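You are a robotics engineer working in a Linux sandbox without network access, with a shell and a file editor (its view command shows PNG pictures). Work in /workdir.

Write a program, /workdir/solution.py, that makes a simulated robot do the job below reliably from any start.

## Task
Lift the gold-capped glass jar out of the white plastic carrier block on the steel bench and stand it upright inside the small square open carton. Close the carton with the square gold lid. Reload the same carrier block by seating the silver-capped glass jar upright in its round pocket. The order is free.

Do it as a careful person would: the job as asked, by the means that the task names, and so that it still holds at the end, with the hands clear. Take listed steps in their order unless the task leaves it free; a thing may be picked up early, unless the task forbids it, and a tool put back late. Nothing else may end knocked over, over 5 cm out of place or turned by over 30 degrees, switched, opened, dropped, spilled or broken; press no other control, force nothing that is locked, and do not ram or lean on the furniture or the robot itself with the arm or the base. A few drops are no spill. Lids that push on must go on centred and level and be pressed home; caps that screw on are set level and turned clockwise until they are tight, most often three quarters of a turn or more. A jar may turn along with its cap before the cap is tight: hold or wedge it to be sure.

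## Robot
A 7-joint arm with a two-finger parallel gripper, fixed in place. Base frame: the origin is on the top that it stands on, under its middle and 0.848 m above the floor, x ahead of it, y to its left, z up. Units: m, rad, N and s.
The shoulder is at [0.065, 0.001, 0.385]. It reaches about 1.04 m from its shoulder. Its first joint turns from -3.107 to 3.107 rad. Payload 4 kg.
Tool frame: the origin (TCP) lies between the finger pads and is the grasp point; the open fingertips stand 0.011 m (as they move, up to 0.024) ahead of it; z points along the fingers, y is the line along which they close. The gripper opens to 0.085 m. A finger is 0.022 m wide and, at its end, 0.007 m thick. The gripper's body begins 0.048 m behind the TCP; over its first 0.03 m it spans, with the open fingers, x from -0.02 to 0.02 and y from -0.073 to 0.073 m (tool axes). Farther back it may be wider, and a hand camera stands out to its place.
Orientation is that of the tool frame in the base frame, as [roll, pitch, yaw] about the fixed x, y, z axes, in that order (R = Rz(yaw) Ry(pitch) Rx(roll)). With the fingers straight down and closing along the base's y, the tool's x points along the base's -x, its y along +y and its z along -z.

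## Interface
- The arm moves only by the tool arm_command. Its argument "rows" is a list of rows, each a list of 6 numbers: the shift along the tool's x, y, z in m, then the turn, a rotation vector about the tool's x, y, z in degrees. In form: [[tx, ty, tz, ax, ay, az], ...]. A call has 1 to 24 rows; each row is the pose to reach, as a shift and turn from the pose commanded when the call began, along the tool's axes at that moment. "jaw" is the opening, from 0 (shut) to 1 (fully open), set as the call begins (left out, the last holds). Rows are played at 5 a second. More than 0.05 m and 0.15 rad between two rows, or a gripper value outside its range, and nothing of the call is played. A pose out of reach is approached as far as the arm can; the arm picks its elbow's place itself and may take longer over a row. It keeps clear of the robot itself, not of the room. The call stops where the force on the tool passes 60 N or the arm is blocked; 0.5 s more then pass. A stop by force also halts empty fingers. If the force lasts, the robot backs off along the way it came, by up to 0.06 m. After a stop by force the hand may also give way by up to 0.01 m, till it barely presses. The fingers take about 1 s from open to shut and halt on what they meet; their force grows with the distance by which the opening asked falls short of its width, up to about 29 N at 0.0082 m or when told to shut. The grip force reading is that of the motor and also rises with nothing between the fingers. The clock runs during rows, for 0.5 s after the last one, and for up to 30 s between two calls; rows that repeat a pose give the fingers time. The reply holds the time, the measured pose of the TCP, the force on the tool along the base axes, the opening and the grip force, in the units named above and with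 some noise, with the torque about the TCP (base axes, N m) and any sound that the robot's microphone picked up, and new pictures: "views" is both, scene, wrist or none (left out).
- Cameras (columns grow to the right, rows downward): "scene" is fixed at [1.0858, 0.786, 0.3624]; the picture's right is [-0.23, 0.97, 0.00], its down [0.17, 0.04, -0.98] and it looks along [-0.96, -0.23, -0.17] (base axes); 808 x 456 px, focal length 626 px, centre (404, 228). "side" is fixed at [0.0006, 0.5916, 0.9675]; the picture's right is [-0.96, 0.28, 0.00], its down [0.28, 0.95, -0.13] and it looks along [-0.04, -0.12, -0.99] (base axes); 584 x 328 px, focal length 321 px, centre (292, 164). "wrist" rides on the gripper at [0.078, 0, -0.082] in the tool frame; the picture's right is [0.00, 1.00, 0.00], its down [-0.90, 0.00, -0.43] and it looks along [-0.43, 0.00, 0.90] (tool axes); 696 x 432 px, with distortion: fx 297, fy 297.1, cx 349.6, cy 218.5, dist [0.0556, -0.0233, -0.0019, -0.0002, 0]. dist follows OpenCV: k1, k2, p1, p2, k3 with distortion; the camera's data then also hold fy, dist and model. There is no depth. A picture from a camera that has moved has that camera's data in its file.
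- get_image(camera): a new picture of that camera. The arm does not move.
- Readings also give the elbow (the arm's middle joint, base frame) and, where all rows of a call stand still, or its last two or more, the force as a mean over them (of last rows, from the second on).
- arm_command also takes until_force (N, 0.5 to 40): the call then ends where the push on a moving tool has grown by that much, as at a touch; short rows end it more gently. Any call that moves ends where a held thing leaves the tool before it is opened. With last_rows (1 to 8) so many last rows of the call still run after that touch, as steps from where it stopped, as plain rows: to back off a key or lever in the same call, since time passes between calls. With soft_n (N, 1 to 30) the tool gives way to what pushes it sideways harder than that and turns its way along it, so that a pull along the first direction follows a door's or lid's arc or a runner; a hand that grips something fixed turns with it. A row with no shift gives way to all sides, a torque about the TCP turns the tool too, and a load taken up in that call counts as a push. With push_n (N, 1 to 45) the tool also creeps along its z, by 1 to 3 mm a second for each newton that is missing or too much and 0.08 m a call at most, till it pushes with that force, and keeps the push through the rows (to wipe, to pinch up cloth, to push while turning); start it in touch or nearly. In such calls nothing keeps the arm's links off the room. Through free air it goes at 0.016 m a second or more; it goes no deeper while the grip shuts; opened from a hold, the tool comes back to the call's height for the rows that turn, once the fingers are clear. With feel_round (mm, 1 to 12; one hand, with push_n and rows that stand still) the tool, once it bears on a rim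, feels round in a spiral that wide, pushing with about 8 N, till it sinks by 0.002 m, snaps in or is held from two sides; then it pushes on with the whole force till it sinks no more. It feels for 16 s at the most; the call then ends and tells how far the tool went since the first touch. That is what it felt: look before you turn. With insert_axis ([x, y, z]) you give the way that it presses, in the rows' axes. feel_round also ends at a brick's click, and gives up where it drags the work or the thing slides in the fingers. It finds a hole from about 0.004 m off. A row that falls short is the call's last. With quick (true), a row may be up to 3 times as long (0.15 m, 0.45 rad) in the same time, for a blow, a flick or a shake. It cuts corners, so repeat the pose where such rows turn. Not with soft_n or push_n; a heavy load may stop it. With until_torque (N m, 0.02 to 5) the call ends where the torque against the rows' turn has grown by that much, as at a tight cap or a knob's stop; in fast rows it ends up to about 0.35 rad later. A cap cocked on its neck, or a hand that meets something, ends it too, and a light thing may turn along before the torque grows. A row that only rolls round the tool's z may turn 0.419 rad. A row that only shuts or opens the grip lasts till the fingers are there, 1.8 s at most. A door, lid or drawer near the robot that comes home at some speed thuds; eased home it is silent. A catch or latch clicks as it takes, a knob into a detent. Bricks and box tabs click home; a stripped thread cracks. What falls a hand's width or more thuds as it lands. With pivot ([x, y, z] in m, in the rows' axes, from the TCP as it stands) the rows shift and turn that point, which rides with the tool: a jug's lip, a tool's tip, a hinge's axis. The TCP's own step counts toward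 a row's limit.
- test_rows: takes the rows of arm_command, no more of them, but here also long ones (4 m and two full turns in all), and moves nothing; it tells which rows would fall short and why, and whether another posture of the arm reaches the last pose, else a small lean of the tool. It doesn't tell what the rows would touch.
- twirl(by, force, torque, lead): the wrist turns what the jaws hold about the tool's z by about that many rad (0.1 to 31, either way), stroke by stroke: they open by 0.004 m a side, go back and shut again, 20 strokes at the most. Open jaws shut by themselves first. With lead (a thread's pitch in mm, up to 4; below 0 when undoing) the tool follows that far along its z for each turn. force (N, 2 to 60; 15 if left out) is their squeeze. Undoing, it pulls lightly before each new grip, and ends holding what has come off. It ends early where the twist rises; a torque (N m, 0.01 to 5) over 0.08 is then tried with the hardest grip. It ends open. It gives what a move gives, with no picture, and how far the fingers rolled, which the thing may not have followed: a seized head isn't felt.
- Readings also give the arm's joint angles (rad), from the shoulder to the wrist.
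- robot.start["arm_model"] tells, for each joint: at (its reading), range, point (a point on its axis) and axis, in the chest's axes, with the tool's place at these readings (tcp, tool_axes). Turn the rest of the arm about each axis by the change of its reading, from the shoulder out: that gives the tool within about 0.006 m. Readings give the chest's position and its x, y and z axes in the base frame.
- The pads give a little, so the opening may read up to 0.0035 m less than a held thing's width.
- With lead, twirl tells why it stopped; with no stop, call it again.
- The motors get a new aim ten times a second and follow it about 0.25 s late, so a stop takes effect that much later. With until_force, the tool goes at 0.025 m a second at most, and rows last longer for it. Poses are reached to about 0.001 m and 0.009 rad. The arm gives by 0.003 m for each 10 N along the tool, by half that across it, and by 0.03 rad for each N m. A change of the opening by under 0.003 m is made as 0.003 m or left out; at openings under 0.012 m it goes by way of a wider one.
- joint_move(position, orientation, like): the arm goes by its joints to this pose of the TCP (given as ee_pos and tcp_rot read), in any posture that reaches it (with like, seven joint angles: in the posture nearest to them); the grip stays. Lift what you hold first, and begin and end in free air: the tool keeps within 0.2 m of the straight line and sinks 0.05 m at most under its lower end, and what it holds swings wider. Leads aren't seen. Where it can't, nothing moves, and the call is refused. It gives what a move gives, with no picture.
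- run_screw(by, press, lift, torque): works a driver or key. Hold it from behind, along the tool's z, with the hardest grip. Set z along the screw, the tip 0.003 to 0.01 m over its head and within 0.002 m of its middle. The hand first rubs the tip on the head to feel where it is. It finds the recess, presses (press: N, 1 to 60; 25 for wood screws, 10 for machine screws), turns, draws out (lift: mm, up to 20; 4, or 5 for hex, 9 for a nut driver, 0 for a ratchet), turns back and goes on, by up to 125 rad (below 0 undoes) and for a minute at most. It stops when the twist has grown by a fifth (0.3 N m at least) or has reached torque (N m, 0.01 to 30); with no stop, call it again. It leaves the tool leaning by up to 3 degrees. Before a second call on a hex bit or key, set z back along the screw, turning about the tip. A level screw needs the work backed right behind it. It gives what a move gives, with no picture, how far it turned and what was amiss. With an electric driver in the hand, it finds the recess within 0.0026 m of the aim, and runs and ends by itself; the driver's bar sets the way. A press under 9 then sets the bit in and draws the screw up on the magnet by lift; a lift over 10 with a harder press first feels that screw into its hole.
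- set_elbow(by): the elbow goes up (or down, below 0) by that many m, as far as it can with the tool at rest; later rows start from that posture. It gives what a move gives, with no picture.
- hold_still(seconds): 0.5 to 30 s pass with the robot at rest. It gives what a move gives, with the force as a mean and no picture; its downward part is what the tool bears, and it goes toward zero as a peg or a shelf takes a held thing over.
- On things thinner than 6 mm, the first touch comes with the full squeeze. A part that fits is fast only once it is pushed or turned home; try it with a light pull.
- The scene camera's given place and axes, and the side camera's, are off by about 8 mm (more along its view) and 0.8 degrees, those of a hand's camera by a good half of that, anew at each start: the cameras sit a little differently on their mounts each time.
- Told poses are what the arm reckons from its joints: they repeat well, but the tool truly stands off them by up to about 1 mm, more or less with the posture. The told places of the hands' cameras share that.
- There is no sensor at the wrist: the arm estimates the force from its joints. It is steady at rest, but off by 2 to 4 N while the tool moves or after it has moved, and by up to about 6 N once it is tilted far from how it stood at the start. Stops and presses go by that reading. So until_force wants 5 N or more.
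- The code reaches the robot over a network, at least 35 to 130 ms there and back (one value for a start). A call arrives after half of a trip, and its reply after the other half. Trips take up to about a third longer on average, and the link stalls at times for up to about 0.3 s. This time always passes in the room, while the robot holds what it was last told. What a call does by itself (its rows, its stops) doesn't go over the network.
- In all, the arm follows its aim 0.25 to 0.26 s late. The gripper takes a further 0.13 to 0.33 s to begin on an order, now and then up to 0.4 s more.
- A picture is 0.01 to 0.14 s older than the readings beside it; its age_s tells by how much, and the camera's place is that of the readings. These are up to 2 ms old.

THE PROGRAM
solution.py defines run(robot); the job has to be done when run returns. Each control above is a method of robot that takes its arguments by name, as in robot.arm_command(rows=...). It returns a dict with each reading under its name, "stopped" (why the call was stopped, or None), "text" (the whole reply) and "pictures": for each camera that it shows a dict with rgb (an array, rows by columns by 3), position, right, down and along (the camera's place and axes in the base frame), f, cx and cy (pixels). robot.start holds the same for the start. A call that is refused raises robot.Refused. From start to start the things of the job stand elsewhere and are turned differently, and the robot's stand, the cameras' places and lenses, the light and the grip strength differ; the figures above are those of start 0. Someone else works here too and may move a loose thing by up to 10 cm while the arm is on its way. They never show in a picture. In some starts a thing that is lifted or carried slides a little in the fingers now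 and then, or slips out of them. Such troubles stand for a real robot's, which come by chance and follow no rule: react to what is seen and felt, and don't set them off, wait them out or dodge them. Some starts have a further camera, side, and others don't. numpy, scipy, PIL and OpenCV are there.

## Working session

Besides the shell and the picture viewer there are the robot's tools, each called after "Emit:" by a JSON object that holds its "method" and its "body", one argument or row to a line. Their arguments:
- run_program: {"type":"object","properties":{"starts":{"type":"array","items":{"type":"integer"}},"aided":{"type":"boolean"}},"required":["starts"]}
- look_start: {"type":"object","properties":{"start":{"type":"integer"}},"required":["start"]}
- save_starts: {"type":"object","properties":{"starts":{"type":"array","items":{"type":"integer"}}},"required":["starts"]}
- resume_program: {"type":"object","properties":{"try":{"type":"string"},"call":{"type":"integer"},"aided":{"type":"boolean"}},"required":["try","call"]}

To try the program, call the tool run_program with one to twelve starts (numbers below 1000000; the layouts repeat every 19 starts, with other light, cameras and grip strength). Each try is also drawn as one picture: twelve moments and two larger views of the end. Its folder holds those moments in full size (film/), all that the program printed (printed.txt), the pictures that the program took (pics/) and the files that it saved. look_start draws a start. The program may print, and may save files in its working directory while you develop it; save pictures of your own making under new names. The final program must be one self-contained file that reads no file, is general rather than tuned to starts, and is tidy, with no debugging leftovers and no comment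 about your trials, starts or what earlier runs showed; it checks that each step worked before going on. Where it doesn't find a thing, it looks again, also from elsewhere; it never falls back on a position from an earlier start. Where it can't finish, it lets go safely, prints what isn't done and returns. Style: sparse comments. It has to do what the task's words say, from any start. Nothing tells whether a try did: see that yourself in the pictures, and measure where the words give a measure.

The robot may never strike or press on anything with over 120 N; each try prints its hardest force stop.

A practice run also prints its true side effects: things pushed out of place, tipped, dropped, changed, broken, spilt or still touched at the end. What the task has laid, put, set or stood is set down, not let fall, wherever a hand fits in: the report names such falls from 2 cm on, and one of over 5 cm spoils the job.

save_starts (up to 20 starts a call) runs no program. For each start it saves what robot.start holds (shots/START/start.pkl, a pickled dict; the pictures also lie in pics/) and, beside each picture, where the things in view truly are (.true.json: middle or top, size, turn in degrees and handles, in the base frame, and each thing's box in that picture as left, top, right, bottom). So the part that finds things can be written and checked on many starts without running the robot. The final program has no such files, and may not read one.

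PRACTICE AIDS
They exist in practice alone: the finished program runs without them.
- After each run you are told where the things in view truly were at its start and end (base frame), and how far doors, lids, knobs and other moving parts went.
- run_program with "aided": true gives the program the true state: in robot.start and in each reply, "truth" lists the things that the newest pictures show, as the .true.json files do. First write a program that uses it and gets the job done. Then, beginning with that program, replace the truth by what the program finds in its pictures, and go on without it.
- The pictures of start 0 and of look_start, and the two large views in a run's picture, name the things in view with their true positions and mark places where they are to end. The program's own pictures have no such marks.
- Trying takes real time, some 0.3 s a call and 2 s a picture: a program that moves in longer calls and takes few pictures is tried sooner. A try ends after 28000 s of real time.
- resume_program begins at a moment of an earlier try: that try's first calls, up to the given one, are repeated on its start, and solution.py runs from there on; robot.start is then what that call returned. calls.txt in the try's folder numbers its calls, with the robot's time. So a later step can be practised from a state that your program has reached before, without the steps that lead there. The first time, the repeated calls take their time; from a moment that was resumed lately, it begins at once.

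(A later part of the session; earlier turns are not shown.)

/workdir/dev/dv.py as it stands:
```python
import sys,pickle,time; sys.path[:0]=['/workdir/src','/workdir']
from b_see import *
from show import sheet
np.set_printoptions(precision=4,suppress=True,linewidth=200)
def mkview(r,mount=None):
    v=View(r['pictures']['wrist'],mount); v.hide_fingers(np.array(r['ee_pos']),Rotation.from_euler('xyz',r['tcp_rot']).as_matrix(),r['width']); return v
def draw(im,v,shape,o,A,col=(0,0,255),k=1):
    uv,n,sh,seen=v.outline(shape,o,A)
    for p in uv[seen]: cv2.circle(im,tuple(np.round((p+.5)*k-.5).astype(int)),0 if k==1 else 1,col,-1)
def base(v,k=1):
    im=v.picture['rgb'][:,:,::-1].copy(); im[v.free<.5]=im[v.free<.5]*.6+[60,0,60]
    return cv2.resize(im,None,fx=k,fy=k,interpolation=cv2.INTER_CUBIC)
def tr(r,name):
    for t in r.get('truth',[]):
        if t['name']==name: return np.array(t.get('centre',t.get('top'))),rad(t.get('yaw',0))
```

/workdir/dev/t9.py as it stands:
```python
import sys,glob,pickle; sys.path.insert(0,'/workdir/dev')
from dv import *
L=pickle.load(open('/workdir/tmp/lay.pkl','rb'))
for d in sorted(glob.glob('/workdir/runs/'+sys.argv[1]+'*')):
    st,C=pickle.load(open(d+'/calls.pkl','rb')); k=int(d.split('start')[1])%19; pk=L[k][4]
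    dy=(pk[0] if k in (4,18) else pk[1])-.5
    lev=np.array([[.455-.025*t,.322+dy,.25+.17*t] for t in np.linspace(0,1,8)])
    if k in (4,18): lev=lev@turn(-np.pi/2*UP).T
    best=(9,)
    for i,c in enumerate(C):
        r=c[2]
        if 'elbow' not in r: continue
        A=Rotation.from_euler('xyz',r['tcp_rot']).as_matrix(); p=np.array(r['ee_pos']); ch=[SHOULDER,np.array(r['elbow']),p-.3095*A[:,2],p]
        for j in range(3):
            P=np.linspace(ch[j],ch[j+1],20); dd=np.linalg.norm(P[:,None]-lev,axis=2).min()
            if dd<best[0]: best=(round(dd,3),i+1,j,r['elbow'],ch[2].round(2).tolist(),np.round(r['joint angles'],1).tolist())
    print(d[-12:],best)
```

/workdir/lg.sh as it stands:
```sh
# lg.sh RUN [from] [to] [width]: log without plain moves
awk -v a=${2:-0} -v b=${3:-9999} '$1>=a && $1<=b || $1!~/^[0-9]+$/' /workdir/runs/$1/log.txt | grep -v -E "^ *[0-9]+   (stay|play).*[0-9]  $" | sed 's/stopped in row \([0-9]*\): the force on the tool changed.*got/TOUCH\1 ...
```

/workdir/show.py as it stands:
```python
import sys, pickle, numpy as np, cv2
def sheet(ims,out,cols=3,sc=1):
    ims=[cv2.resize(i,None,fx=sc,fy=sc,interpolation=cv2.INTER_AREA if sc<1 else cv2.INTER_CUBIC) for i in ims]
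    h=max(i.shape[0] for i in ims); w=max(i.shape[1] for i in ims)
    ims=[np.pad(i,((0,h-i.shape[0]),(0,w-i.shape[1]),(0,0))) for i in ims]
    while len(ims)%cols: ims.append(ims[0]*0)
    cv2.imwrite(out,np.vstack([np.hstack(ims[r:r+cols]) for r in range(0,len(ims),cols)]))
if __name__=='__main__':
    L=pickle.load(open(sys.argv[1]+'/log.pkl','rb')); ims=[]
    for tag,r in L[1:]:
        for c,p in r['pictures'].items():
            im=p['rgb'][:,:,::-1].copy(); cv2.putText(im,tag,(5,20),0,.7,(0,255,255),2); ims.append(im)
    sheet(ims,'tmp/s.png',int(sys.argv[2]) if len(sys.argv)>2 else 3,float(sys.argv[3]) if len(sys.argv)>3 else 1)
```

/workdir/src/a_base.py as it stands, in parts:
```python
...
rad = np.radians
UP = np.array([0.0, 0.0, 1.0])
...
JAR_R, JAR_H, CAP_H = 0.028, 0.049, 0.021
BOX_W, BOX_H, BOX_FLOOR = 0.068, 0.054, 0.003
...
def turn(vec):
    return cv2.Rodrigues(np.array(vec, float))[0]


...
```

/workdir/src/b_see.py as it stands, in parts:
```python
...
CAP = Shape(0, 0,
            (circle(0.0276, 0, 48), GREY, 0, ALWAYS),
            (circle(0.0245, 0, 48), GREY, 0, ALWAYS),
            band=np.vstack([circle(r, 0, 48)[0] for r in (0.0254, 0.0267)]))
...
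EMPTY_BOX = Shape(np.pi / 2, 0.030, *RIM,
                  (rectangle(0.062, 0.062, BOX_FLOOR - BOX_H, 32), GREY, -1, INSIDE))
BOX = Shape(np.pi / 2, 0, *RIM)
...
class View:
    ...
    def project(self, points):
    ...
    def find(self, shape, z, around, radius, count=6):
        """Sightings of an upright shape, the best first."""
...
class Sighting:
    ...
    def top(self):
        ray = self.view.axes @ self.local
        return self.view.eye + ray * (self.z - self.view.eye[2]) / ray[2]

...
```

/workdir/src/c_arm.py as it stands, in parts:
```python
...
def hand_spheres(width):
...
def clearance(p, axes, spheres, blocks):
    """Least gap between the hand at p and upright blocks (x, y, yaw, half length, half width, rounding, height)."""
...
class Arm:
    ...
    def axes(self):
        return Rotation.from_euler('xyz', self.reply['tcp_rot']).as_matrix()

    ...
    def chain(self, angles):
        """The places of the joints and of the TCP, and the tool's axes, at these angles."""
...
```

```bash
cd /workdir && sh lg.sh 024_start15 0 9999 | cut -c1-200 | head -120; python3 dev/t9.py 024
```

```text
  3   bend [0.0521 0.0015 0.5873] [0.3574 0.4491 0.3936] [ 2.8 -1.   0.   1.7  0.   1.9  0. ] [-0.06  0.    0.03  0.   -0.02  0.    0.07] 9.1 0.0852 
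  4   bend [0.0624 0.0078 0.5873] [0.0101 0.1423 0.2936] [ 1.12 -1.    0.    1.7   0.    1.9   0.  ] [-0.02  0.    0.01  0.   -0.01 -0.    0.03] 14.1 0.0852 
  5   bend [0.2696 0.4385 0.4831] [ 0.4465  0.39   -0.6222] [1.12 0.1  0.   1.6  0.   1.   0.  ] [-0.04  0.   -0.04 -0.    0.01  0.   -0.  ] 17.7 0.0852 
  6   bend [0.0122 0.4925 0.47  ] [-0.0239 -0.2606  0.2   ] [ 0.92  0.35 -1.24  1.59  0.75  1.17 -1.05] [ 0.02 -0.02  0.05 -0.   -0.04 -0.02  0.03] 21.6 0.0852 
  8   bend [0.2105 0.5336 0.47  ] [0.42   0.0749 0.2   ] [ 1.12  0.29 -0.03  1.43 -0.31  1.04  0.73] [-0.05  0.   -0.06 -0.    0.02 -0.01 -0.01] 28.7 0.0852 
 10   bend [0.0769 0.6547 0.47  ] [-0.3981  0.6135 -0.3   ] [ 1.59  0.49 -0.02  1.11  0.16  1.06 -0.31] [ 0.    0.    0.01 -0.01 -0.01  0.    0.01] 33.6 0.0852 
 11 rank 0.016 [(0.84, 3, [0.198, 0.874]), (0.52, 2, [0.01, 0.802])]
 11 rank 0.054 [(0.73, 3, [0.009, 0.789]), (0.37, 1, [0.452, 0.857]), (0.36, 2, [0.319, 0.864])]
 11 rank 0.089 [(0.85, 2, [0.02, 0.459]), (0.39, 1, [0.348, 0.84]), (0.39, 2, [0.354, 0.819])]
 11 rank 0.049 [(0.96, 2, [0.205, 0.495]), (0.51, 1, [0.022, 0.447]), (0.47, 1, [0.345, 0.562])]
 11 travel 0.0 0.0 0.0
 12   bend [0.2371 0.7817 0.1547] [-0.8617 -0.3746 -0.4315] [ 1.18  1.21 -0.08  0.72 -0.39  0.89  1.04] [-0.    0.   -0.01  0.    0.02 -0.   -0.01] 52.5 0.0852 
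 14 spot lid 0.012 [([0.1938, 0.8684], 0.98, 1.0, -1.0)]
 14 travel 0.0 0.0 0.0
 15   bend [-0.0217  0.7389  0.2134] [-0.2465  0.1085 -0.2971] [ 1.6   1.15 -0.57  0.67  0.74  1.26 -0.97] [ 0.02 -0.01  0.07 -0.   -0.06 -0.01  0.01] 61.7 0.0852 
 17 spot carton 0.012 [([0.0151, 0.7913], 0.7, 1.0, -2.0)]
 17 spot carton 0.13 [([0.0151, 0.7913], 0.7, 1.0, -2.0), ([-0.0039, 0.7293], 0.23, 1.0, -0.0)]
 17 travel 0.0 0.0 0.0
 18   bend [0.3464 0.7955 0.1736] [ 0.7328 -0.3479  0.4128] [ 1.43  1.28  0.1   0.59  0.57  0.88 -1.17] [ 0.   -0.    0.01  0.   -0.02 -0.    0.01] 67.3 0.0852 
 20 spot carton 0.012 [([0.4547, 0.8649], 0.36, 1.0, -1.6)]
 20 spot carton 0.13 [([0.3981, 0.8665], 0.63, 1.0, -7.0), ([0.3327, 0.8028], 0.62, 1.0, 0.9)]
 20 travel 0.0 0.0 0.0
 21   bend [0.2318 0.7961 0.1837] [ 0.3906 -0.104  -1.2527] [ 1.55  1.19  0.1   0.72  0.48  0.87 -1.11] [ 0.    0.    0.01 -0.   -0.01  0.   -0.  ] 72.2 0.0852 
 23 spot carton 0.012 [([0.3235, 0.8673], 0.77, 1.0, -7.3), ([0.3179, 0.8674], 0.62, 1.0, -7.2)]
 23 travel 0.0 0.0 0.0
 24   bend [0.0586 0.4101 0.2484] [ 0.1492 -0.3594 -0.3971] [ 1.36  0.35 -0.08  2.06 -0.31  0.58  1.08] [-0.04  0.   -0.06  0.    0.04 -0.01 -0.04] 82.4 0.0852 
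 26 spot carrier block 0.012 [([0.0226, 0.453], 0.87, 1.0, 0.8)]
 26 travel 0.0 0.0 0.0
 27   bend [0.1625 0.4578 0.2084] [-0.2095 -0.1319 -0.2971] [ 1.55  0.52  0.11  1.93  0.27  0.52 -1.01] [ 0.    0.    0.   -0.   -0.01  0.    0.01] 91.8 0.0852 
 29 spot silver 0.012 [([0.2118, 0.4919], 0.99, 1.0, -1.2)]
 29 mount [-9.5099  4.3913 -8.1105 -1.0057  1.725  -1.1816] [('lid', ([0.194 , 0.8688, 0.016 ]), 62.0), ('carton', ([0.3236, 0.8661, 0.054 ]), -0.0), ('carrier block', ([
 30 plan gold 0.93 [50. 45.]
 30 travel 0.0 0.0 0.0
 31   bend [0.0193 0.4493 0.1808] [-0.096   0.0231 -0.6496] [ 1.46  1.05 -1.04  2.21 -1.37 -1.58  0.41] [ 0.03 -0.05  0.07  0.   -0.01  0.07 -0.02] 101.9 0.0852 
 33 spot gold 0.012 [([0.0255, 0.4512], 0.97, 1.0, -0.5)]
 33 travel 0.0 0.0 0.0
 36 spot gold 0.012 [([0.0255, 0.4514], 1.02, 1.0, 0.2)]
 40 spot gold 0.012 [([0.0254, 0.4511], 1.02, 1.0, 0.1)]
 42 spot gold 0.012 [([0.0252, 0.4514], 1.03, 0.79, 0.3)]
 42 held gold 1.03 [-0.0203  0.0007  0.2578] -0.5
 43 travel 0.02 0.0 0.02
 44   declined
 47 held gold 1.04 [-0.3978  0.0795  0.0325] -0.4
 47 spot carton 0.012 []
 47 spot carton 0.13 [([0.3835, 0.7922], 0.56, 0.94, 2.9), ([0.3293, 0.8546], 0.47, 1.0, -0.5)]
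 47 travel 0.0 0.0 0.0
 48   bend [0.2642 0.6687 0.2673] [-0.0749  0.1065  0.098 ] [ 1.27  0.68 -0.    1.7   0.   -0.02  0.  ] [-0.   -0.   -0.01 -0.   -0.12  0.    0.13] 131.8 0.0557 
 50 held gold 1.0 [-0.3378  0.1387  0.3349] 0.1
 50 spot carton 0.15 [([0.3271, 0.8575], 0.84, 1.0, -0.3), ([0.3268, 0.7932], 0.83, 0.9, -1.7)]
 50 travel 0.0 0.0 0.0
 51   bend [0.3259 0.8514 0.1253] [-0.2692 -0.2993  0.198 ] [ 1.26  1.28 -0.01  0.83 -0.01  0.25  0.03] [-0.    0.   -0.    0.   -0.   -0.    0.01] 137.6 0.0557 
 53 held gold 1.0 [-0.5542  0.196   0.2968] -0.7
 53 above -0.07 0.08
 57 held gold 1.02 [-0.5745  0.1318  0.0877] -1.7
 57 in 0.009677829868472949 [0.001  0.0029 0.0231] 0.0
 58 travel 0.0 0.0 0.0
 59   bend [0.2901 0.7368 0.1273] [0.0577 0.0632 0.498 ] [ 1.26  1.04 -0.    1.45  0.01 -0.14 -0.  ] [-0.   -0.   -0.   -0.   -0.02  0.    0.02] 150.5 0.0557 
 61 held gold 0.97 [-0.21    0.296  -0.4468] -2.2
 61 spot carton 0.012 [([0.3286, 0.8556], 0.62, 1.0, -6.6)]
 61 spot carton 0.13 [([0.3853, 0.8559], 0.65, 1.0, -5.3), ([0.3286, 0.8556], 0.62, 1.0, -6.6)]
 61 travel 0.0 0.0 0.0
 62   bend [0.2664 0.6605 0.2673] [-0.2507 -0.0565  0.398 ] [ 1.26  0.66 -0.    1.73  0.   -0.04  0.  ] [ 0.   -0.    0.    0.   -0.02  0.    0.02] 155.1 0.0557 
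 64 held gold 0.98 [-0.0484 -0.0928 -0.3823] -2.3
 64 spot carton 0.15 [([0.3267, 0.8567], 0.84, 1.0, -0.2), ([0.3269, 0.7925], 0.83, 0.97, -2.5)]
 64 travel 0.0 0.0 0.0
 65   bend [0.3254 0.8506 0.1253] [-0.1215  0.3167  0.198 ] [ 1.27  1.28 -0.    0.83 -0.    0.24  0.01] [ 0.   -0.    0.01 -0.   -0.02  0.    0.01] 160.7 0.0557 
 67 held gold 0.96 [-0.1959  0.0064 -0.3993] -2.4
 67 above -0.0 0.07
 71 held gold 0.99 [-0.1184 -0.1233 -0.2317] -2.2
 71 in 0.008677754253771585 [0.0009 0.0027 0.0222] 0.0
 72 travel 0.0 0.0 0.0
 73   bend [0.2898 0.736  0.1273] [-0.3534 -0.0068 -0.002 ] [ 1.26  1.04 -0.    1.45  0.01 -0.14 -0.  ] [-0.    0.   -0.   -0.   -0.02  0.    0.02] 173.4 0.0557 
 75 held gold 0.92 [-0.3375  0.0176 -1.151 ] -3.2
 75 spot carton 0.012 [([0.329, 0.8511], 0.5, 1.0, 1.1)]
 75 spot carton 0.13 [([0.3845, 0.8534], 0.67, 1.0, -5.8), ([0.383, 0.7889], 0.54, 0.97, 3.8)]
 75 travel 0.0 0.0 0.0
 76   bend [0.266  0.6596 0.2673] [-0.1741 -0.4227  0.398 ] [ 1.26  0.66 -0.    1.73  0.   -0.04  0.  ] [-0.   -0.   -0.    0.   -0.02  0.    0.02] 178.9 0.0557 
 78 held gold 0.94 [0.1759 0.0641 0.4975] -1.9
 78 spot carton 0.15 [([0.3264, 0.8537], 0.84, 1.0, -0.6), ([0.3267, 0.7896], 0.83, 0.96, -2.2)]
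 78 travel 0.0 0.0 0.0
 79   bend [0.3248 0.8467 0.1261] [-0.4328 -0.097   0.3243] [ 1.26  1.26 -0.    0.93 -0.    0.11  0.01] [ 0.   -0.    0.    0.   -0.01 -0.    0.01] 184.5 0.0557 
 81 held gold 0.97 [-0.0068 -0.1836  0.8232] -1.8
 81 above 0.12 0.15
 85 held gold 0.98 [-0.0137 -0.0646  0.1915] -3.7
 85 in 0.008837953321137631 [0.0011 0.0034 0.0214] 3.690166250942432
 86 travel 0.0 0.01 0.01
 87   bend [0.2889 0.7315 0.1374] [-0.333  -0.0576  0.7986] [ 1.26  1.04 -0.    1.57  0.01 -0.37 -0.  ] [ 0.01 -0.    0.01  0.    0.   -0.   -0.01] 197.3 0.0557 
 89 held gold 0.96 [-0.1286  0.1145  0.3317] -2.5
 89 spot carton 0.012 [([0.3269, 0.845], 0.5, 1.0, 1.2)]
 89 spot carton 0.13 [([0.3822, 0.8478], 0.66, 1.0, -5.4), ([0.4455, 0.8487], 0.6, 1.0, -4.1)]
 89 travel 0.0 0.0 0.0
 90   bend [0.2532 0.6169 0.2674] [-0.0857 -0.2057  0.3986] [ 1.26  0.61 -0.    1.99  0.01 -0.37 -0.  ] [-0.01 -0.   -0.02 -0.   -0.01  0.    0.01] 202.3 0.0557 
 92 held gold 0.95 [-0.1256 -0.1703  0.1618] -1.6
 92 spot carton 0.15 [([0.3227, 0.8459], 0.85, 1.0, 0.4), ([0.3239, 0.7821], 0.83, 1.0, -2.1)]
 92 travel 0.0 0.0 0.0
 93   bend [0.321  0.8382 0.1254] [0.0373 0.2549 0.2986] [ 1.27  1.24 -0.    1.05  0.   -0.05  0.  ] [ 0.   -0.    0.    0.   -0.02  0.    0.01] 208.1 0.0557 
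 95 held gold 0.96 [-0.0381  0.0919  0.4444] -2.7
 95 above 0.13 0.29
 99 held gold 0.98 [-0.3427 -0.0444  0.335 ] -5.0
 99 in 0.009225671361080403 [0.0011 0.0034 0.0221] 5.035386176396404
100 travel 0.01 0.0 0.01
102   bend [0.2791 0.7034 0.1263] [0.1592 0.3177 0.6862] [ 1.27  1.06 -0.    1.72  0.01 -0.63 -0.  ] [-0.01 -0.   -0.02 -0.   -0.02  0.    0.03] 221.8 0.0557 
104 held gold 0.92 [0.1721 0.0487 0.7234] -1.9
104 spot carton 0.012 [([0.3197, 0.8387], 0.69, 1.0, -5.6)]
104 spot carton 0.13 [([0.3197, 0.8387], 0.69, 1.0, -5.6), ([0.3784, 0.8403], 0.61, 1.0, -3.0)]
104 travel 0.0 0.0 0.0
105   bend [0.2436 0.5888 0.2663] [0.1467 0.1194 0.3862] [ 1.26  0.62 -0.    2.15  0.01 -0.62 -0.  ] [-0.02  0.   -0.03 -0.   -0.01  0.    0.02] 226.9 0.0557 
107 held gold 0.91 [-0.1563  0.0289  0.0487] -0.7
107 spot carton 0.15 [([0.3209, 0.7746], 0.78, 1.0, 0.1), ([0.3211, 0.8395], 0.76, 1.0, -0.8)]
107 travel 0.0 0.0 0.0
108   bend [0.274  0.6332 0.1263] [0.3995 0.1116 0.1862] [ 1.24  1.02 -0.    1.96  0.01 -0.83 -0.  ] [-0.02  0.   -0.02 -0.   -0.   -0.01  0.02] 231.6 0.0557 
110 held gold 1.0 [0.1079 0.1911 0.3211] -1.7
110 spot carton 0.012 [([0.3187, 0.7667], 0.5, 1.0, 0.4)]
110 spot carton 0.13 [([0.3184, 0.8308], 0.72, 1.0, -3.3), ([0.3771, 0.8322], 0.65, 1.0, -1.8)]
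110 travel 0.0 0.0 0.0
111   bend [0.2357 0.5195 0.2663] [-0.5955 -0.3662  0.3862] [ 1.24  0.55 -0.    2.37  0.01 -0.78 -0.  ] [-0.02 -0.   -0.03 -0.   -0.03  0.01  0.03] 236.5 0.0557 
113 held gold 0.98 [ 0.0389  0.5141 -0.0347] -1.6
113 spot carton 0.15 [([0.3202, 0.8335], 0.77, 1.0, -0.7), ([0.3221, 0.7699], 0.73, 1.0, -2.1)]
s/024_start1 (np.float64(0.247), 80, 1, [0.2079, 0.369, 0.5229], [0.22, 0.61, 0.32], [1.2, 1.2, -0.3, 1.1, -0.7, 0.5, 1.5])
/024_start15 (np.float64(0.186), 46, 1, [0.297, 0.3059, 0.549], [0.22, 0.54, 0.35], [0.9, 1.2, -0.7, 1.4, -1.1, -0.4, 1.5])
s/024_start4 (np.float64(0.197), 1, 2, [0.2119, -0.055, 0.773], [0.41, -0.24, 0.61], [-0.3, 0.4, 0.4, 1.8, -0.2, 1.0, -2.4])
s/024_start6 (np.float64(0.086), 1, 2, [0.1911, 0.0709, 0.7779], [0.37, 0.26, 0.6], [0.5, 0.4, -0.2, 1.8, 0.1, 1.0, 2.3])
```

View /workdir/runs/024_start15/film.png

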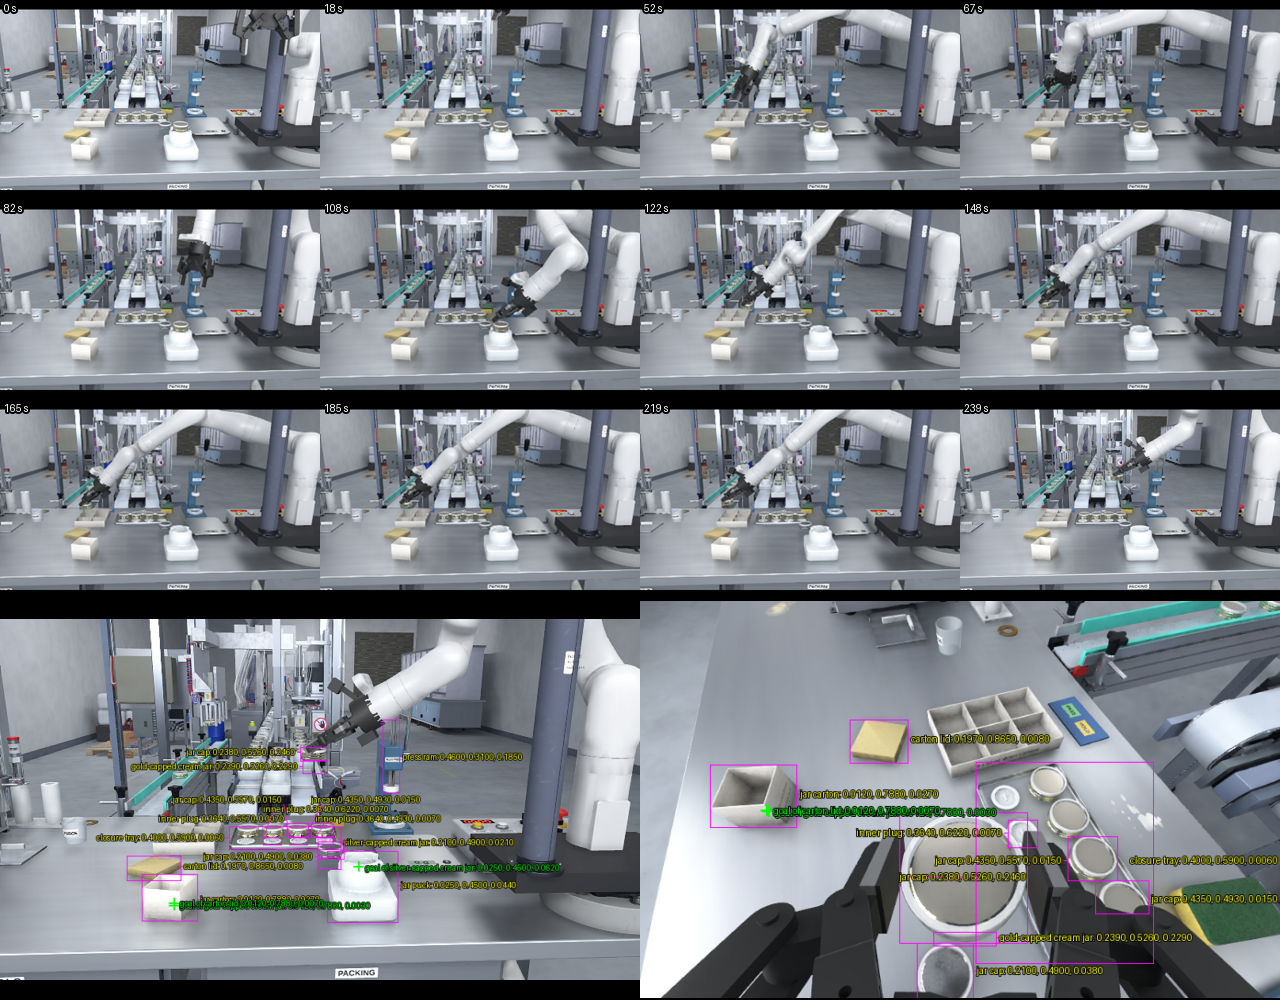

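```bash
cd /workdir && cat dev/dv.py dev/pic.py; python3 dev/pic.py 024_start15 2 1.0 4 6
```

```text
import sys,pickle,time; sys.path[:0]=['/workdir/src','/workdir']
from b_see import *
from show import sheet
np.set_printoptions(precision=4,suppress=True,linewidth=200)
def mkview(r,mount=None):
    v=View(r['pictures']['wrist'],mount); v.hide_fingers(np.array(r['ee_pos']),Rotation.from_euler('xyz',r['tcp_rot']).as_matrix(),r['width']); return v
def draw(im,v,shape,o,A,col=(0,0,255),k=1):
    uv,n,sh,seen=v.outline(shape,o,A)
    for p in uv[seen]: cv2.circle(im,tuple(np.round((p+.5)*k-.5).astype(int)),0 if k==1 else 1,col,-1)
def base(v,k=1):
    im=v.picture['rgb'][:,:,::-1].copy(); im[v.free<.5]=im[v.free<.5]*.6+[60,0,60]
    return cv2.resize(im,None,fx=k,fy=k,interpolation=cv2.INTER_CUBIC)
def tr(r,name):
    for t in r.get('truth',[]):
        if t['name']==name: return np.array(t.get('centre',t.get('top'))),rad(t.get('yaw',0))
# pic.py RUN cols scale idx...   (idx as in log.txt; 'all' = every picture)
import sys,pickle,cv2; sys.path.insert(0,'/workdir')
from show import sheet
st,C=pickle.load(open(f'/workdir/runs/{sys.argv[1]}/calls.pkl','rb')); ims=[]
idx=range(1,len(C)+1) if sys.argv[4]=='all' else [j for a in sys.argv[4:] for j in (range(int(a.split('-')[0]),min(len(C),int(a.split('-')[-1]))+1))]
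for i in idx:
    for c,p in (C[i-1][2].get('pictures') or {}).items():
        im=p['rgb'][:,:,::-1].copy(); cv2.putText(im,str(i),(5,28),0,1,(0,255,255),2); ims.append(im)
sheet(ims,'/workdir/tmp/s.png',int(sys.argv[2]),float(sys.argv[3]))Traceback (most recent call last):
  File "/workdir/dev/pic.py", line 9, in <module>
    sheet(ims,'/workdir/tmp/s.png',int(sys.argv[2]),float(sys.argv[3]))
    ~~~~~^^^^^^^^^^^^^^^^^^^^^^^^^^^^^^^^^^^^^^^^^^^^^^^^^^^^^^^^^^^^^^
  File "/workdir/show.py", line 4, in sheet
    h=max(i.shape[0] for i in ims); w=max(i.shape[1] for i in ims)
ValueError: max() iterable argument is empty
```

View /workdir/tmp/s.png

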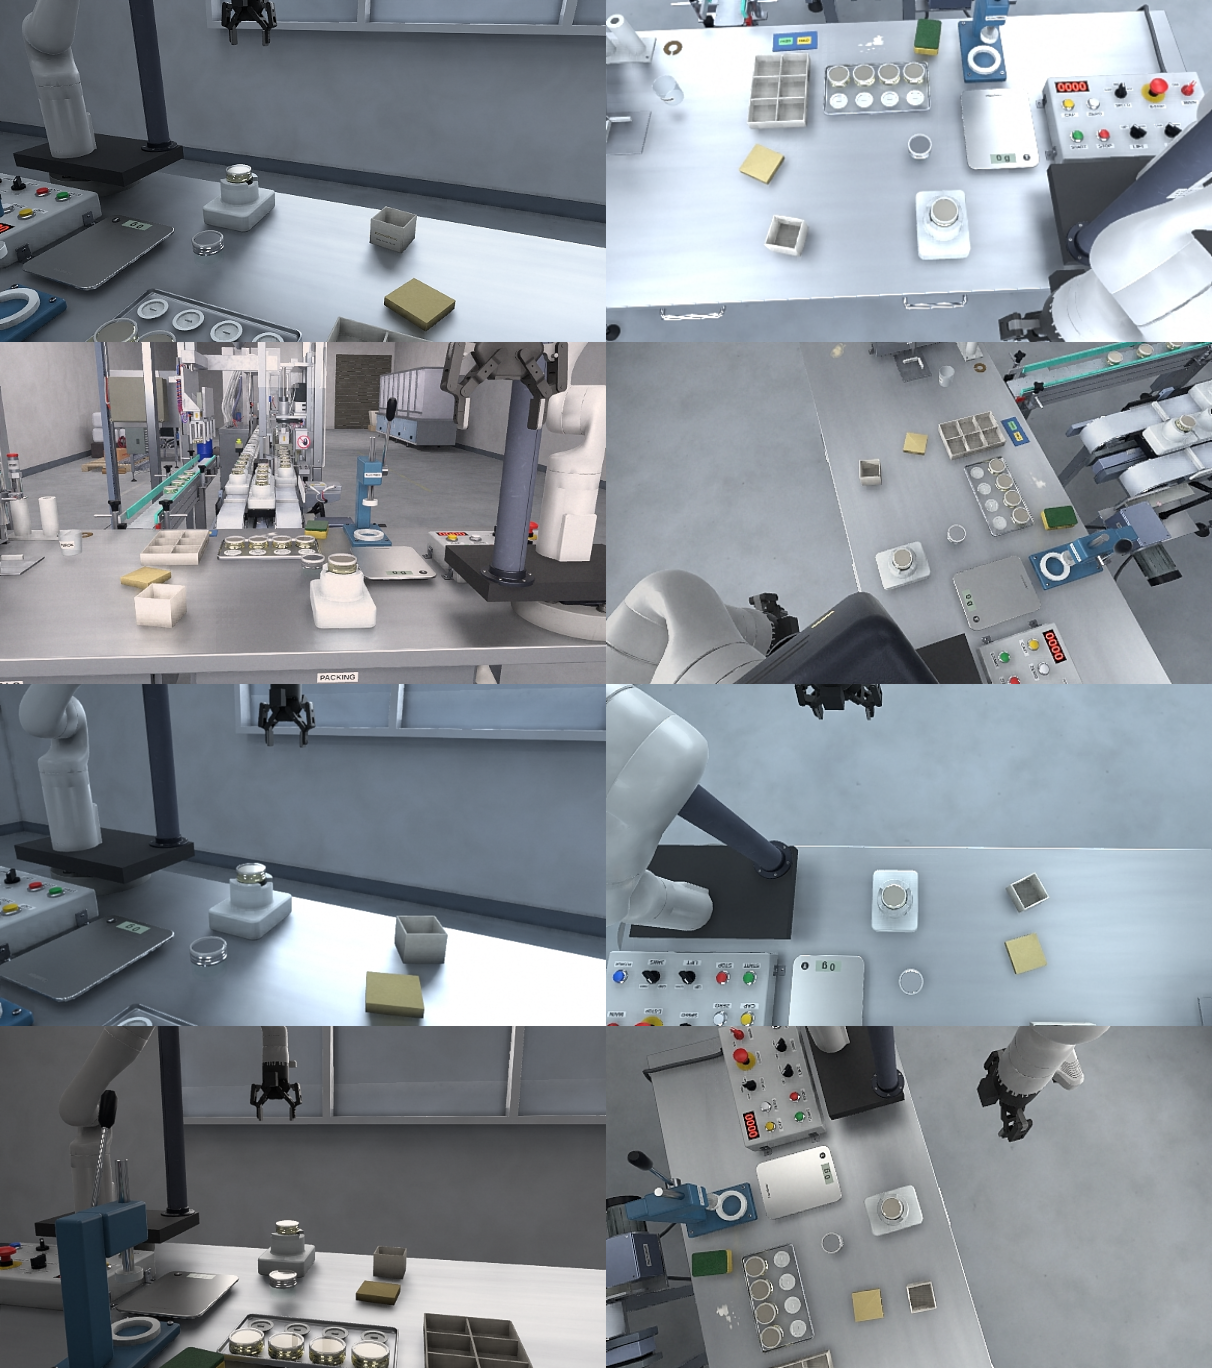

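```bash
cd /workdir && cat > dev/t11.py <<'E'
import sys,pickle; sys.path.insert(0,'/workdir/dev')
from dv import *
st,C=pickle.load(open('/workdir/runs/024_start15/calls.pkl','rb'))
mount=np.array([-9.5,4.4,-8.1,-1,1.7,-1.2])*1e-3
ims=[]
for i,p in ((17,(0.012,0.788)),(23,(0.3235,0.8673))):
    v=mkview(C[i-1][2],mount); s=v.find(EMPTY_BOX,BOX_H,np.array(p),.012,2)[0]
    im=base(v,2); draw(im,v,EMPTY_BOX,s.view.eye+s.view.axes@s.local,turn(s.yaw*UP),k=2); print(s.score,s.top,s.height)
    u=v.project(s.top)*2; x,y=int(u[0]),int(u[1]); ims.append(im[max(0,y-250):y+250,max(0,x-300):x+300])
sheet(ims,'/workdir/tmp/s.png',2,1.0)
E
python3 dev/t11.py
```

```text
0.7039628425098802 [0.0154 0.7891 0.054 ] 0.0546326075389556
0.780543975848733 [0.3232 0.8652 0.054 ] 0.04792283966783156
```

View /workdir/tmp/s.png

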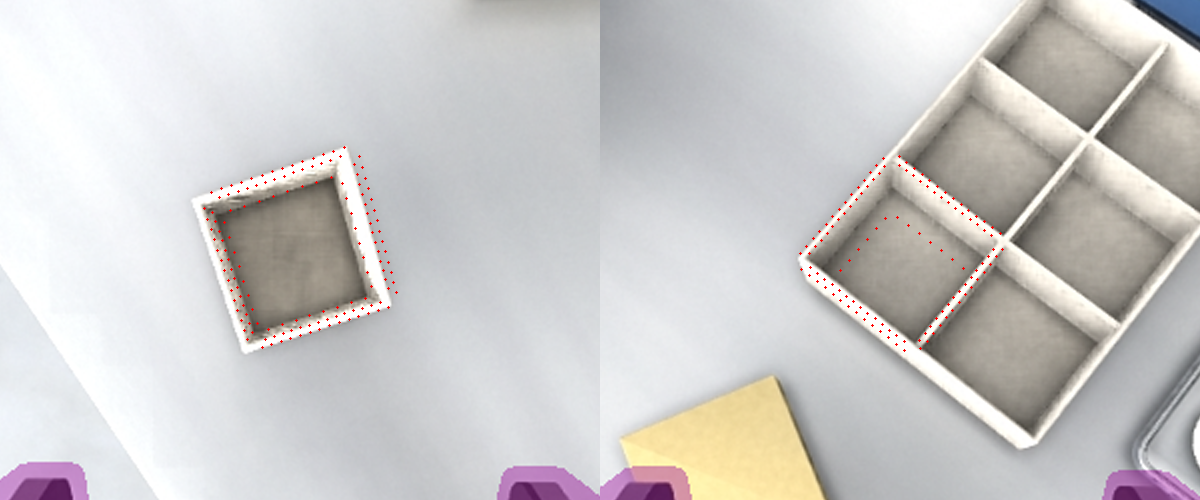

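```bash
cd /workdir
sh lg.sh 024_start1 26 9999 150 | grep -v -E "bend|travel 0.0 0.0" | cut -c1-150 | head -90; grep -c declined runs/024*/log.txt; sh lg.sh 024_start6 95 200 200 | tail -8
```

```text
 27 spot gold 0.012 [([0.0264, 0.4994], 0.98, 1.0, -1.0)]
 31 spot gold 0.012 [([0.026, 0.4996], 0.99, 1.0, -0.6)]
 33 spot gold 0.012 [([0.0266, 0.4994], 1.01, 0.78, -0.2)]
 33 held gold 1.01 [ 0.053  -0.0081 -0.0926] 0.4
 34 travel 0.01 0.0 0.01
 38 held gold 1.02 [ 0.2334 -0.0319 -0.1622] 0.6
 38 spot carton 0.012 [([0.04, 0.8532], 0.89, 1.0, -0.3)]
 41 held gold 1.02 [ 0.0727  0.2928 -0.2757] 1.1
 41 above 0.94 0.12
 45 held gold 1.02 [-0.1473  0.1432  0.3876] 1.0
 45 in 0 [ 0.0005 -0.0002  0.0129] 0.0
 51 spot carton 0.012 [([0.0396, 0.8535], 0.96, 1.0, 0.2)]
 51 spot gold 0.012 [([0.036, 0.8545], 0.92, 1.0, 1.3)]
 52 plan lid 1.48 [76. 45.]
 55 spot lid 0.012 [([0.1402, 0.6632], 0.98, 1.0, 1.2)]
 58 spot lid 0.012 []
 58 plan lid 1.48 [75. 45.]
 61 spot lid 0.012 []
 61 spot lid 0.13 [([0.1747, 0.6211], 0.98, 0.56, -0.1), ([0.1614, 0.6247], 0.4, 0.54, 0.0)]
 64 spot lid 0.15 [([0.175, 0.6205], 0.98, 1.0, 2.4), ([0.2509, 0.5939], 0.16, 0.56, -0.0)]
 64 plan lid 3.28 [-16.  40.]
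 67 spot lid 0.012 [([0.1736, 0.6221], 0.98, 1.0, 1.2), ([0.1708, 0.6121], 0.46, 1.0, 0.9)]
 70 spot lid 0.012 [([0.1743, 0.6218], 0.98, 1.0, 0.8), ([0.1718, 0.6127], 0.48, 0.93, 0.9)]
 74 spot lid 0.012 [([0.1741, 0.6215], 0.98, 0.66, 0.4)]
 77 spot lid 0.012 [([0.1742, 0.6216], 0.98, 0.46, 0.0)]
 77 held lid 0.98 [0.0733 0.0288 0.0121] 0.4
 78 travel 0.02 0.0 0.02
 82 held lid 0.98 [-0.7454  1.1356 -0.634 ] 0.4
 82 spot carton 0.012 [([0.0345, 0.8541], 0.97, 1.0, -1.1)]
 85 held lid 0.98 [ 0.095  -0.2128 -0.7318] -0.3
 85 above 0.0 0.0
 89 held lid 0.98 [-0.1344 -0.5232 -0.3038] 0.1
 89 in 0.0016593321508304496 [ 0.0004 -0.0001  0.0002] 0.0
 95 spot lid 0.012 [([0.034, 0.8537], 0.98, 1.0, -0.1)]
100 pressed 0.004921616218964529 0.05859080251237196
103 plan silver 0.0 [74.  0.]
106 spot silver 0.012 []
106 spot silver 0.13 [([0.1877, 0.5432], 0.88, 1.0, -0.7), ([0.3296, 0.5529], 0.43, 1.0, 1.1)]
106 plan silver 0.0 [77.  0.]
109 spot silver 0.012 [([0.1878, 0.5435], 0.91, 1.0, -0.1)]
112 spot silver 0.012 [([0.1879, 0.5433], 0.91, 1.0, -0.4)]
116 spot silver 0.012 [([0.1878, 0.543], 0.94, 1.0, -0.5)]
118 spot silver 0.012 [([0.1878, 0.5428], 0.91, 0.69, -0.2)]
118 held silver 0.91 [ 0.4939 -0.0322 -0.6084] -0.4
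119 travel 0.06 0.0 0.06
123 held silver 0.87 [ 0.568   0.347  -0.5433] 0.4
123 spot carrier block 0.012 [([0.0263, 0.4998], 0.96, 0.99, 0.4), ([0.0397, 0.5], 0.16, 0.98, 0.8)]
126 held silver 0.88 [ 0.5724  0.5373 -0.6582] 0.4
126 above 0.9 0.59
129   play [0.0257 0.501  0.1149] [94. -0.] [ 0.4235 -0.89   10.5496] [0.3, 1.5, 0.8] 0.0551 17.4 TOUCH8 
131   play [0.0257 0.501  0.1149] [94. -0.] [ 0.1235 -0.49   11.2496] [1.6, 0.6, 1.1] 0.0551 17.5 TOUCH3 
133   play [0.0257 0.501  0.1149] [94. -0.] [ 0.5235 -0.29   10.3496] [0.8, 1.6, 0.2] 0.0551 17.3 TOUCH3 
135   play [0.0257 0.501  0.1149] [94. -0.] [ 0.5235 -0.29   10.0496] [0.8, 1.2, 2.0] 0.0555 18.0 TOUCH3 
137   play [0.0257 0.501  0.1149] [94. -0.] [ 0.4235 -0.09    9.9496] [1.2, 1.1, 1.3] 0.0555 17.7 TOUCH3 
139   play [0.0257 0.501  0.1149] [94. -0.] [ 0.3235 -0.29    9.7496] [2.1, 0.8, 1.8] 0.0555 17.9 TOUCH3 
141 held silver 0.85 [ 0.3978 -0.1941  1.2521] -0.5
141 in 0.00974920164726875 [ 0.0002 -0.0007  0.01  ] 0.5144795734603971
145 held silver 0.83 [ 0.5203 -0.4118 -0.9612] -0.4
145 spot carrier block 0.012 [([0.0262, 0.4998], 0.97, 1.0, 0.8), ([0.0351, 0.5003], 0.2, 1.0, -0.0)]
148 held silver 0.82 [ 0.3598 -0.0736 -0.2633] -0.1
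148 above 0.89 0.58
151   play [0.026  0.5019 0.1146] [94.  0.] [ 0.8772 -1.1543  9.0174] [-1.4, -0.7, 1.4] 0.0555 17.2 TOUCH8 
154 held silver 0.84 [-1.4743  0.0761  1.3428] -0.2
154 in 0.0010158154430625623 [-0.0003  0.002   0.0013] 0.21265854734442227
160 spot silver 0.012 [([0.0256, 0.5017], 1.01, 1.0, -1.1)]
runs/024_start1/log.txt:0
runs/024_start15/log.txt:1
runs/024_start4/log.txt:0
runs/024_start6/log.txt:0
 95 spot silver 0.012 [([0.21, 0.54], 0.87, 1.0, -0.4)]
 95 travel 0.0 0.0 0.0
 98 spot silver 0.012 [([0.2096, 0.5396], 0.91, 1.0, 0.1)]
102 spot silver 0.012 [([0.2099, 0.5399], 0.93, 1.0, -0.3)]
104 spot silver 0.012 [([0.2101, 0.5397], 0.91, 0.71, -0.1)]
104 held silver 0.91 [ 0.2223 -0.0018 -0.1705] 0.0
105 travel 0.02 0.0 0.02
```

```bash
cd /workdir && cat > dev/t12.py <<'E'
import sys,pickle; sys.path.insert(0,'/workdir/dev')
from dv import *
import builtins; builtins.note=lambda *a:None
from c_arm import *
st,C=pickle.load(open('/workdir/runs/024_start1/calls.pkl','rb'))
class R: start=st
arm=Arm(R)
B={'silver':[(0.21,0.54,0,0,0,JAR_R,JAR_H)],'carton':[(.04,.854,rad(-143),.034,.034,0,.054)]}
for i in range(46,106):
    a,b=np.array(C[i-2][2]['joint angles']),np.array(C[i-1][2]['joint angles'])
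    if np.abs(a-b).max()<.02: continue
    P=[arm.chain(q) for q in np.linspace(a,b,30)]; sp=hand_spheres(C[i-1][2]['width'])
    print(i,C[i-1][0][:5],np.array(C[i-1][2]['ee_pos']),'dq',(b-a).round(1),'t %.1f'%(C[i-1][2]['time_s']-C[i-2][2]['time_s']),'zmin %.3f'%min(p[-1][2] for p,A in P),{k:round(float(min(clearance(p[-1],A,sp,v) for p,A in P)),3) for k,v in B.items()})
E
python3 dev/t12.py; python3 dev/pic.py 024_start1 3 0.62 55 58 61 64 67 70 77 82 85
```

```text
47 arm_c [0.0395 0.8484 0.1067] dq [ 0.  -0.1 -0.   0.   0.   0.  -0. ] t 1.1 zmin 0.076 {'silver': 0.258, 'carton': 0.004}
49 joint [0.0417 0.769  0.1069] dq [-0.  -0.2 -0.   0.5  0.  -0.3 -0. ] t 2.4 zmin 0.105 {'silver': 0.206, 'carton': 0.038}
53 joint [0.1361 0.6431 0.0815] dq [-0.1 -0.1  0.   0.7 -0.3 -0.9  0.1] t 3.8 zmin 0.076 {'silver': 0.051, 'carton': 0.06}
56 arm_c [0.1393 0.6621 0.0458] dq [-0.   0.1 -0.  -0.1  0.   0.  -0. ] t 1.1 zmin 0.046 {'silver': 0.038, 'carton': 0.135}
59 arm_c [0.1343 0.6408 0.0808] dq [ 0.  -0.1  0.   0.1 -0.  -0.   0. ] t 1.3 zmin 0.045 {'silver': 0.037, 'carton': 0.136}
62 arm_c [0.1299 0.6222 0.2203] dq [ 0.1 -0.4  0.1  0.1 -0.1  0.3  0.1] t 2.2 zmin 0.080 {'silver': 0.05, 'carton': 0.153}
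65 joint [0.1734 0.6212 0.0809] dq [-0.   0.7 -0.4 -1.2 -1.9 -1.2  0.7] t 7.7 zmin 0.081 {'silver': 0.035, 'carton': 0.161}
68 arm_c [0.1725 0.6219 0.0458] dq [ 0.   0.1  0.  -0.  -0.   0.  -0. ] t 1.2 zmin 0.046 {'silver': 0.021, 'carton': 0.147}
73 arm_c [0.1729 0.622  0.0204] dq [ 0.  0. -0. -0.  0.  0. -0.] t 1.6 zmin 0.020 {'silver': 0.021, 'carton': 0.138}
78 arm_c [0.1729 0.6223 0.0412] dq [-0. -0. -0.  0.  0. -0.  0.] t 1.3 zmin 0.021 {'silver': 0.021, 'carton': 0.138}
79 arm_c [0.1736 0.622  0.0605] dq [-0. -0. -0.  0.  0. -0.  0.] t 1.4 zmin 0.042 {'silver': 0.021, 'carton': 0.146}
80 joint [0.1006 0.7726 0.0883] dq [-0.4 -0.2  0.   0.3  1.5  2.   0.7] t 7.0 zmin 0.061 {'silver': 0.022, 'carton': 0.04}
83 joint [0.0344 0.8515 0.0865] dq [ 0.2  0.1  0.1 -0.4  0.   0.1 -0.3] t 3.0 zmin 0.086 {'silver': 0.161, 'carton': 0.016}
88 arm_c [0.035  0.8519 0.0638] dq [-0.  0. -0. -0. -0. -0.  0.] t 1.7 zmin 0.064 {'silver': 0.217, 'carton': 0.0}
91 arm_c [0.0351 0.8514 0.0925] dq [ 0.  -0.1  0.   0.   0.   0.  -0. ] t 1.0 zmin 0.063 {'silver': 0.216, 'carton': 0.002}
93 joint [0.0917 0.7695 0.0924] dq [-0.2 -0.2 -0.2  0.5 -0.  -0.2  0.3] t 2.6 zmin 0.090 {'silver': 0.163, 'carton': 0.024}
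97 joint [0.0384 0.8469 0.1062] dq [ 0.2  0.1  0.2 -0.4  0.1  0.2 -0.3] t 2.8 zmin 0.092 {'silver': 0.163, 'carton': 0.02}
100 arm_c [0.0387 0.8475 0.0826] dq [-0.  0. -0. -0. -0. -0.  0.] t 1.7 zmin 0.083 {'silver': 0.224, 'carton': 0.005}
101 arm_c [0.0386 0.8465 0.1239] dq [ 0.  -0.1  0.   0.   0.   0.  -0.1] t 1.2 zmin 0.083 {'silver': 0.224, 'carton': 0.005}
104 joint [0.2105 0.5385 0.1125] dq [-0.1 -0.4  0.1  0.7  0.6  0.1 -1.1] t 4.4 zmin 0.101 {'silver': 0.045, 'carton': 0.047}
105 arm_c [0.2099 0.5402 0.1134] dq [ 0.  0.  0. -0.  0.  0. -0.] t 1.1 zmin 0.112 {'silver': 0.055, 'carton': 0.277}
```

View /workdir/tmp/s.png

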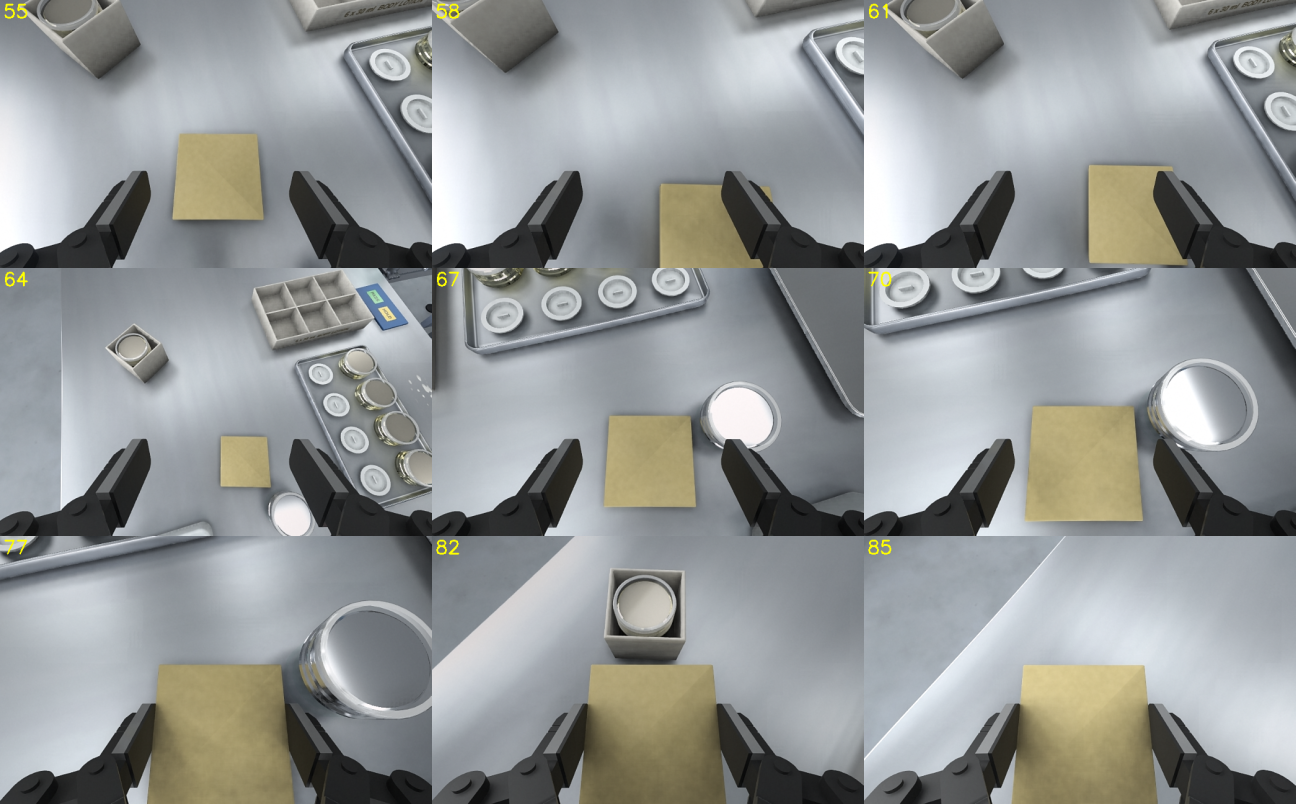

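```bash
cd /workdir && cat > dev/t13.py <<'E'
import sys,pickle; sys.path.insert(0,'/workdir/dev')
from dv import *
import re
st,C=pickle.load(open('/workdir/runs/024_start1/calls.pkl','rb'))
m=[l for l in open('/workdir/runs/024_start1/log.txt') if 'mount' in l][0]; mount=np.array(re.findall(r'\[(.*?)\]',m)[0].split(),float)*1e-3
for i in (38,41,45,51,55,61,64,67,70,74,77,82,106):
    v=mkview(C[i-1][2],mount); o=[]
    for sh,z,p in ((BOX,BOX_H,(.04,.854)),(CAP,JAR_H,(.2,.54))):
        o+=[(s.top[:2].round(4).tolist(),round(s.score,2),round(float(s.share),2)) for s in v.find(sh,z,np.array(p),.03,2)[:1]]
    print(i,C[i-1][2]['time_s'],o)
print(C[79][2]['text']); print(C[79][1])
E
python3 dev/t13.py; ls runs/024_start1/film
```

```text
38 99.5 [([0.0401, 0.8531], 0.93, 1.0)]
41 103.9 [([0.0399, 0.8526], 0.43, 0.82)]
45 110.0 [([0.0407, 0.8533], 0.84, 0.64)]
51 118.5 [([0.04, 0.8531], 0.96, 1.0)]
55 125.4 [([0.0395, 0.8531], 0.89, 0.52)]
61 132.0 [([0.0399, 0.8527], 0.9, 0.52)]
64 136.3 [([0.0377, 0.8513], 0.9, 1.0), ([0.2101, 0.5398], np.float32(0.92), 0.38)]
67 146.1 [([0.1868, 0.5447], np.float32(0.88), 0.79)]
70 149.5 [([0.1867, 0.5444], np.float32(0.84), 0.97)]
74 154.3 [([0.1862, 0.5441], np.float32(0.8), 0.77)]
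77 158.2 [([0.1866, 0.5446], np.float32(0.67), 0.78)]
82 170.1 [([0.0353, 0.8536], 0.97, 1.0)]
106 207.8 [([0.1881, 0.5427], np.float32(0.88), 1.0)]
time_s: 167.9
ee_pos: [0.1006, 0.7726, 0.0883]
tcp_rot: [-3.141, -0.702, 2.208]
force: [1.5, -0.1, -0.1]
moment: [-0.06, 0.2, 0.28]
width: 0.0768
gripper_force: 2.0
joint angles: [1.203, 1.239, -0.26, 1.061, -0.67, 0.527, 1.504]
elbow: [0.2079, 0.369, 0.5229]
chest position: [-0.0001, -0.0001, 0.3846]
chest axes: [[1.0, 0.0, 0.0], [0.0, 1.0, 0.0], [0.0, 0.0, 1.0]]
{'position': [0.10023275530584135, 0.7724746097291502, 0.08850004980612193], 'like': [1.2171599051009554, 1.2356939992408682, -0.22806411243959296, 1.0542491234762963, -0.7039810462633594, 0.5463696373190032, 1.519456287852832], 'orientation': [3.141592653589793, -0.6980000864715317, 2.213823906322353]}
00_0s.png
01_23s.png
02_51s.png
03_78s.png
04_97s.png
05_109s.png
06_130s.png
07_153s.png
08_187s.png
09_219s.png
10_245s.png
11_279s.png
```

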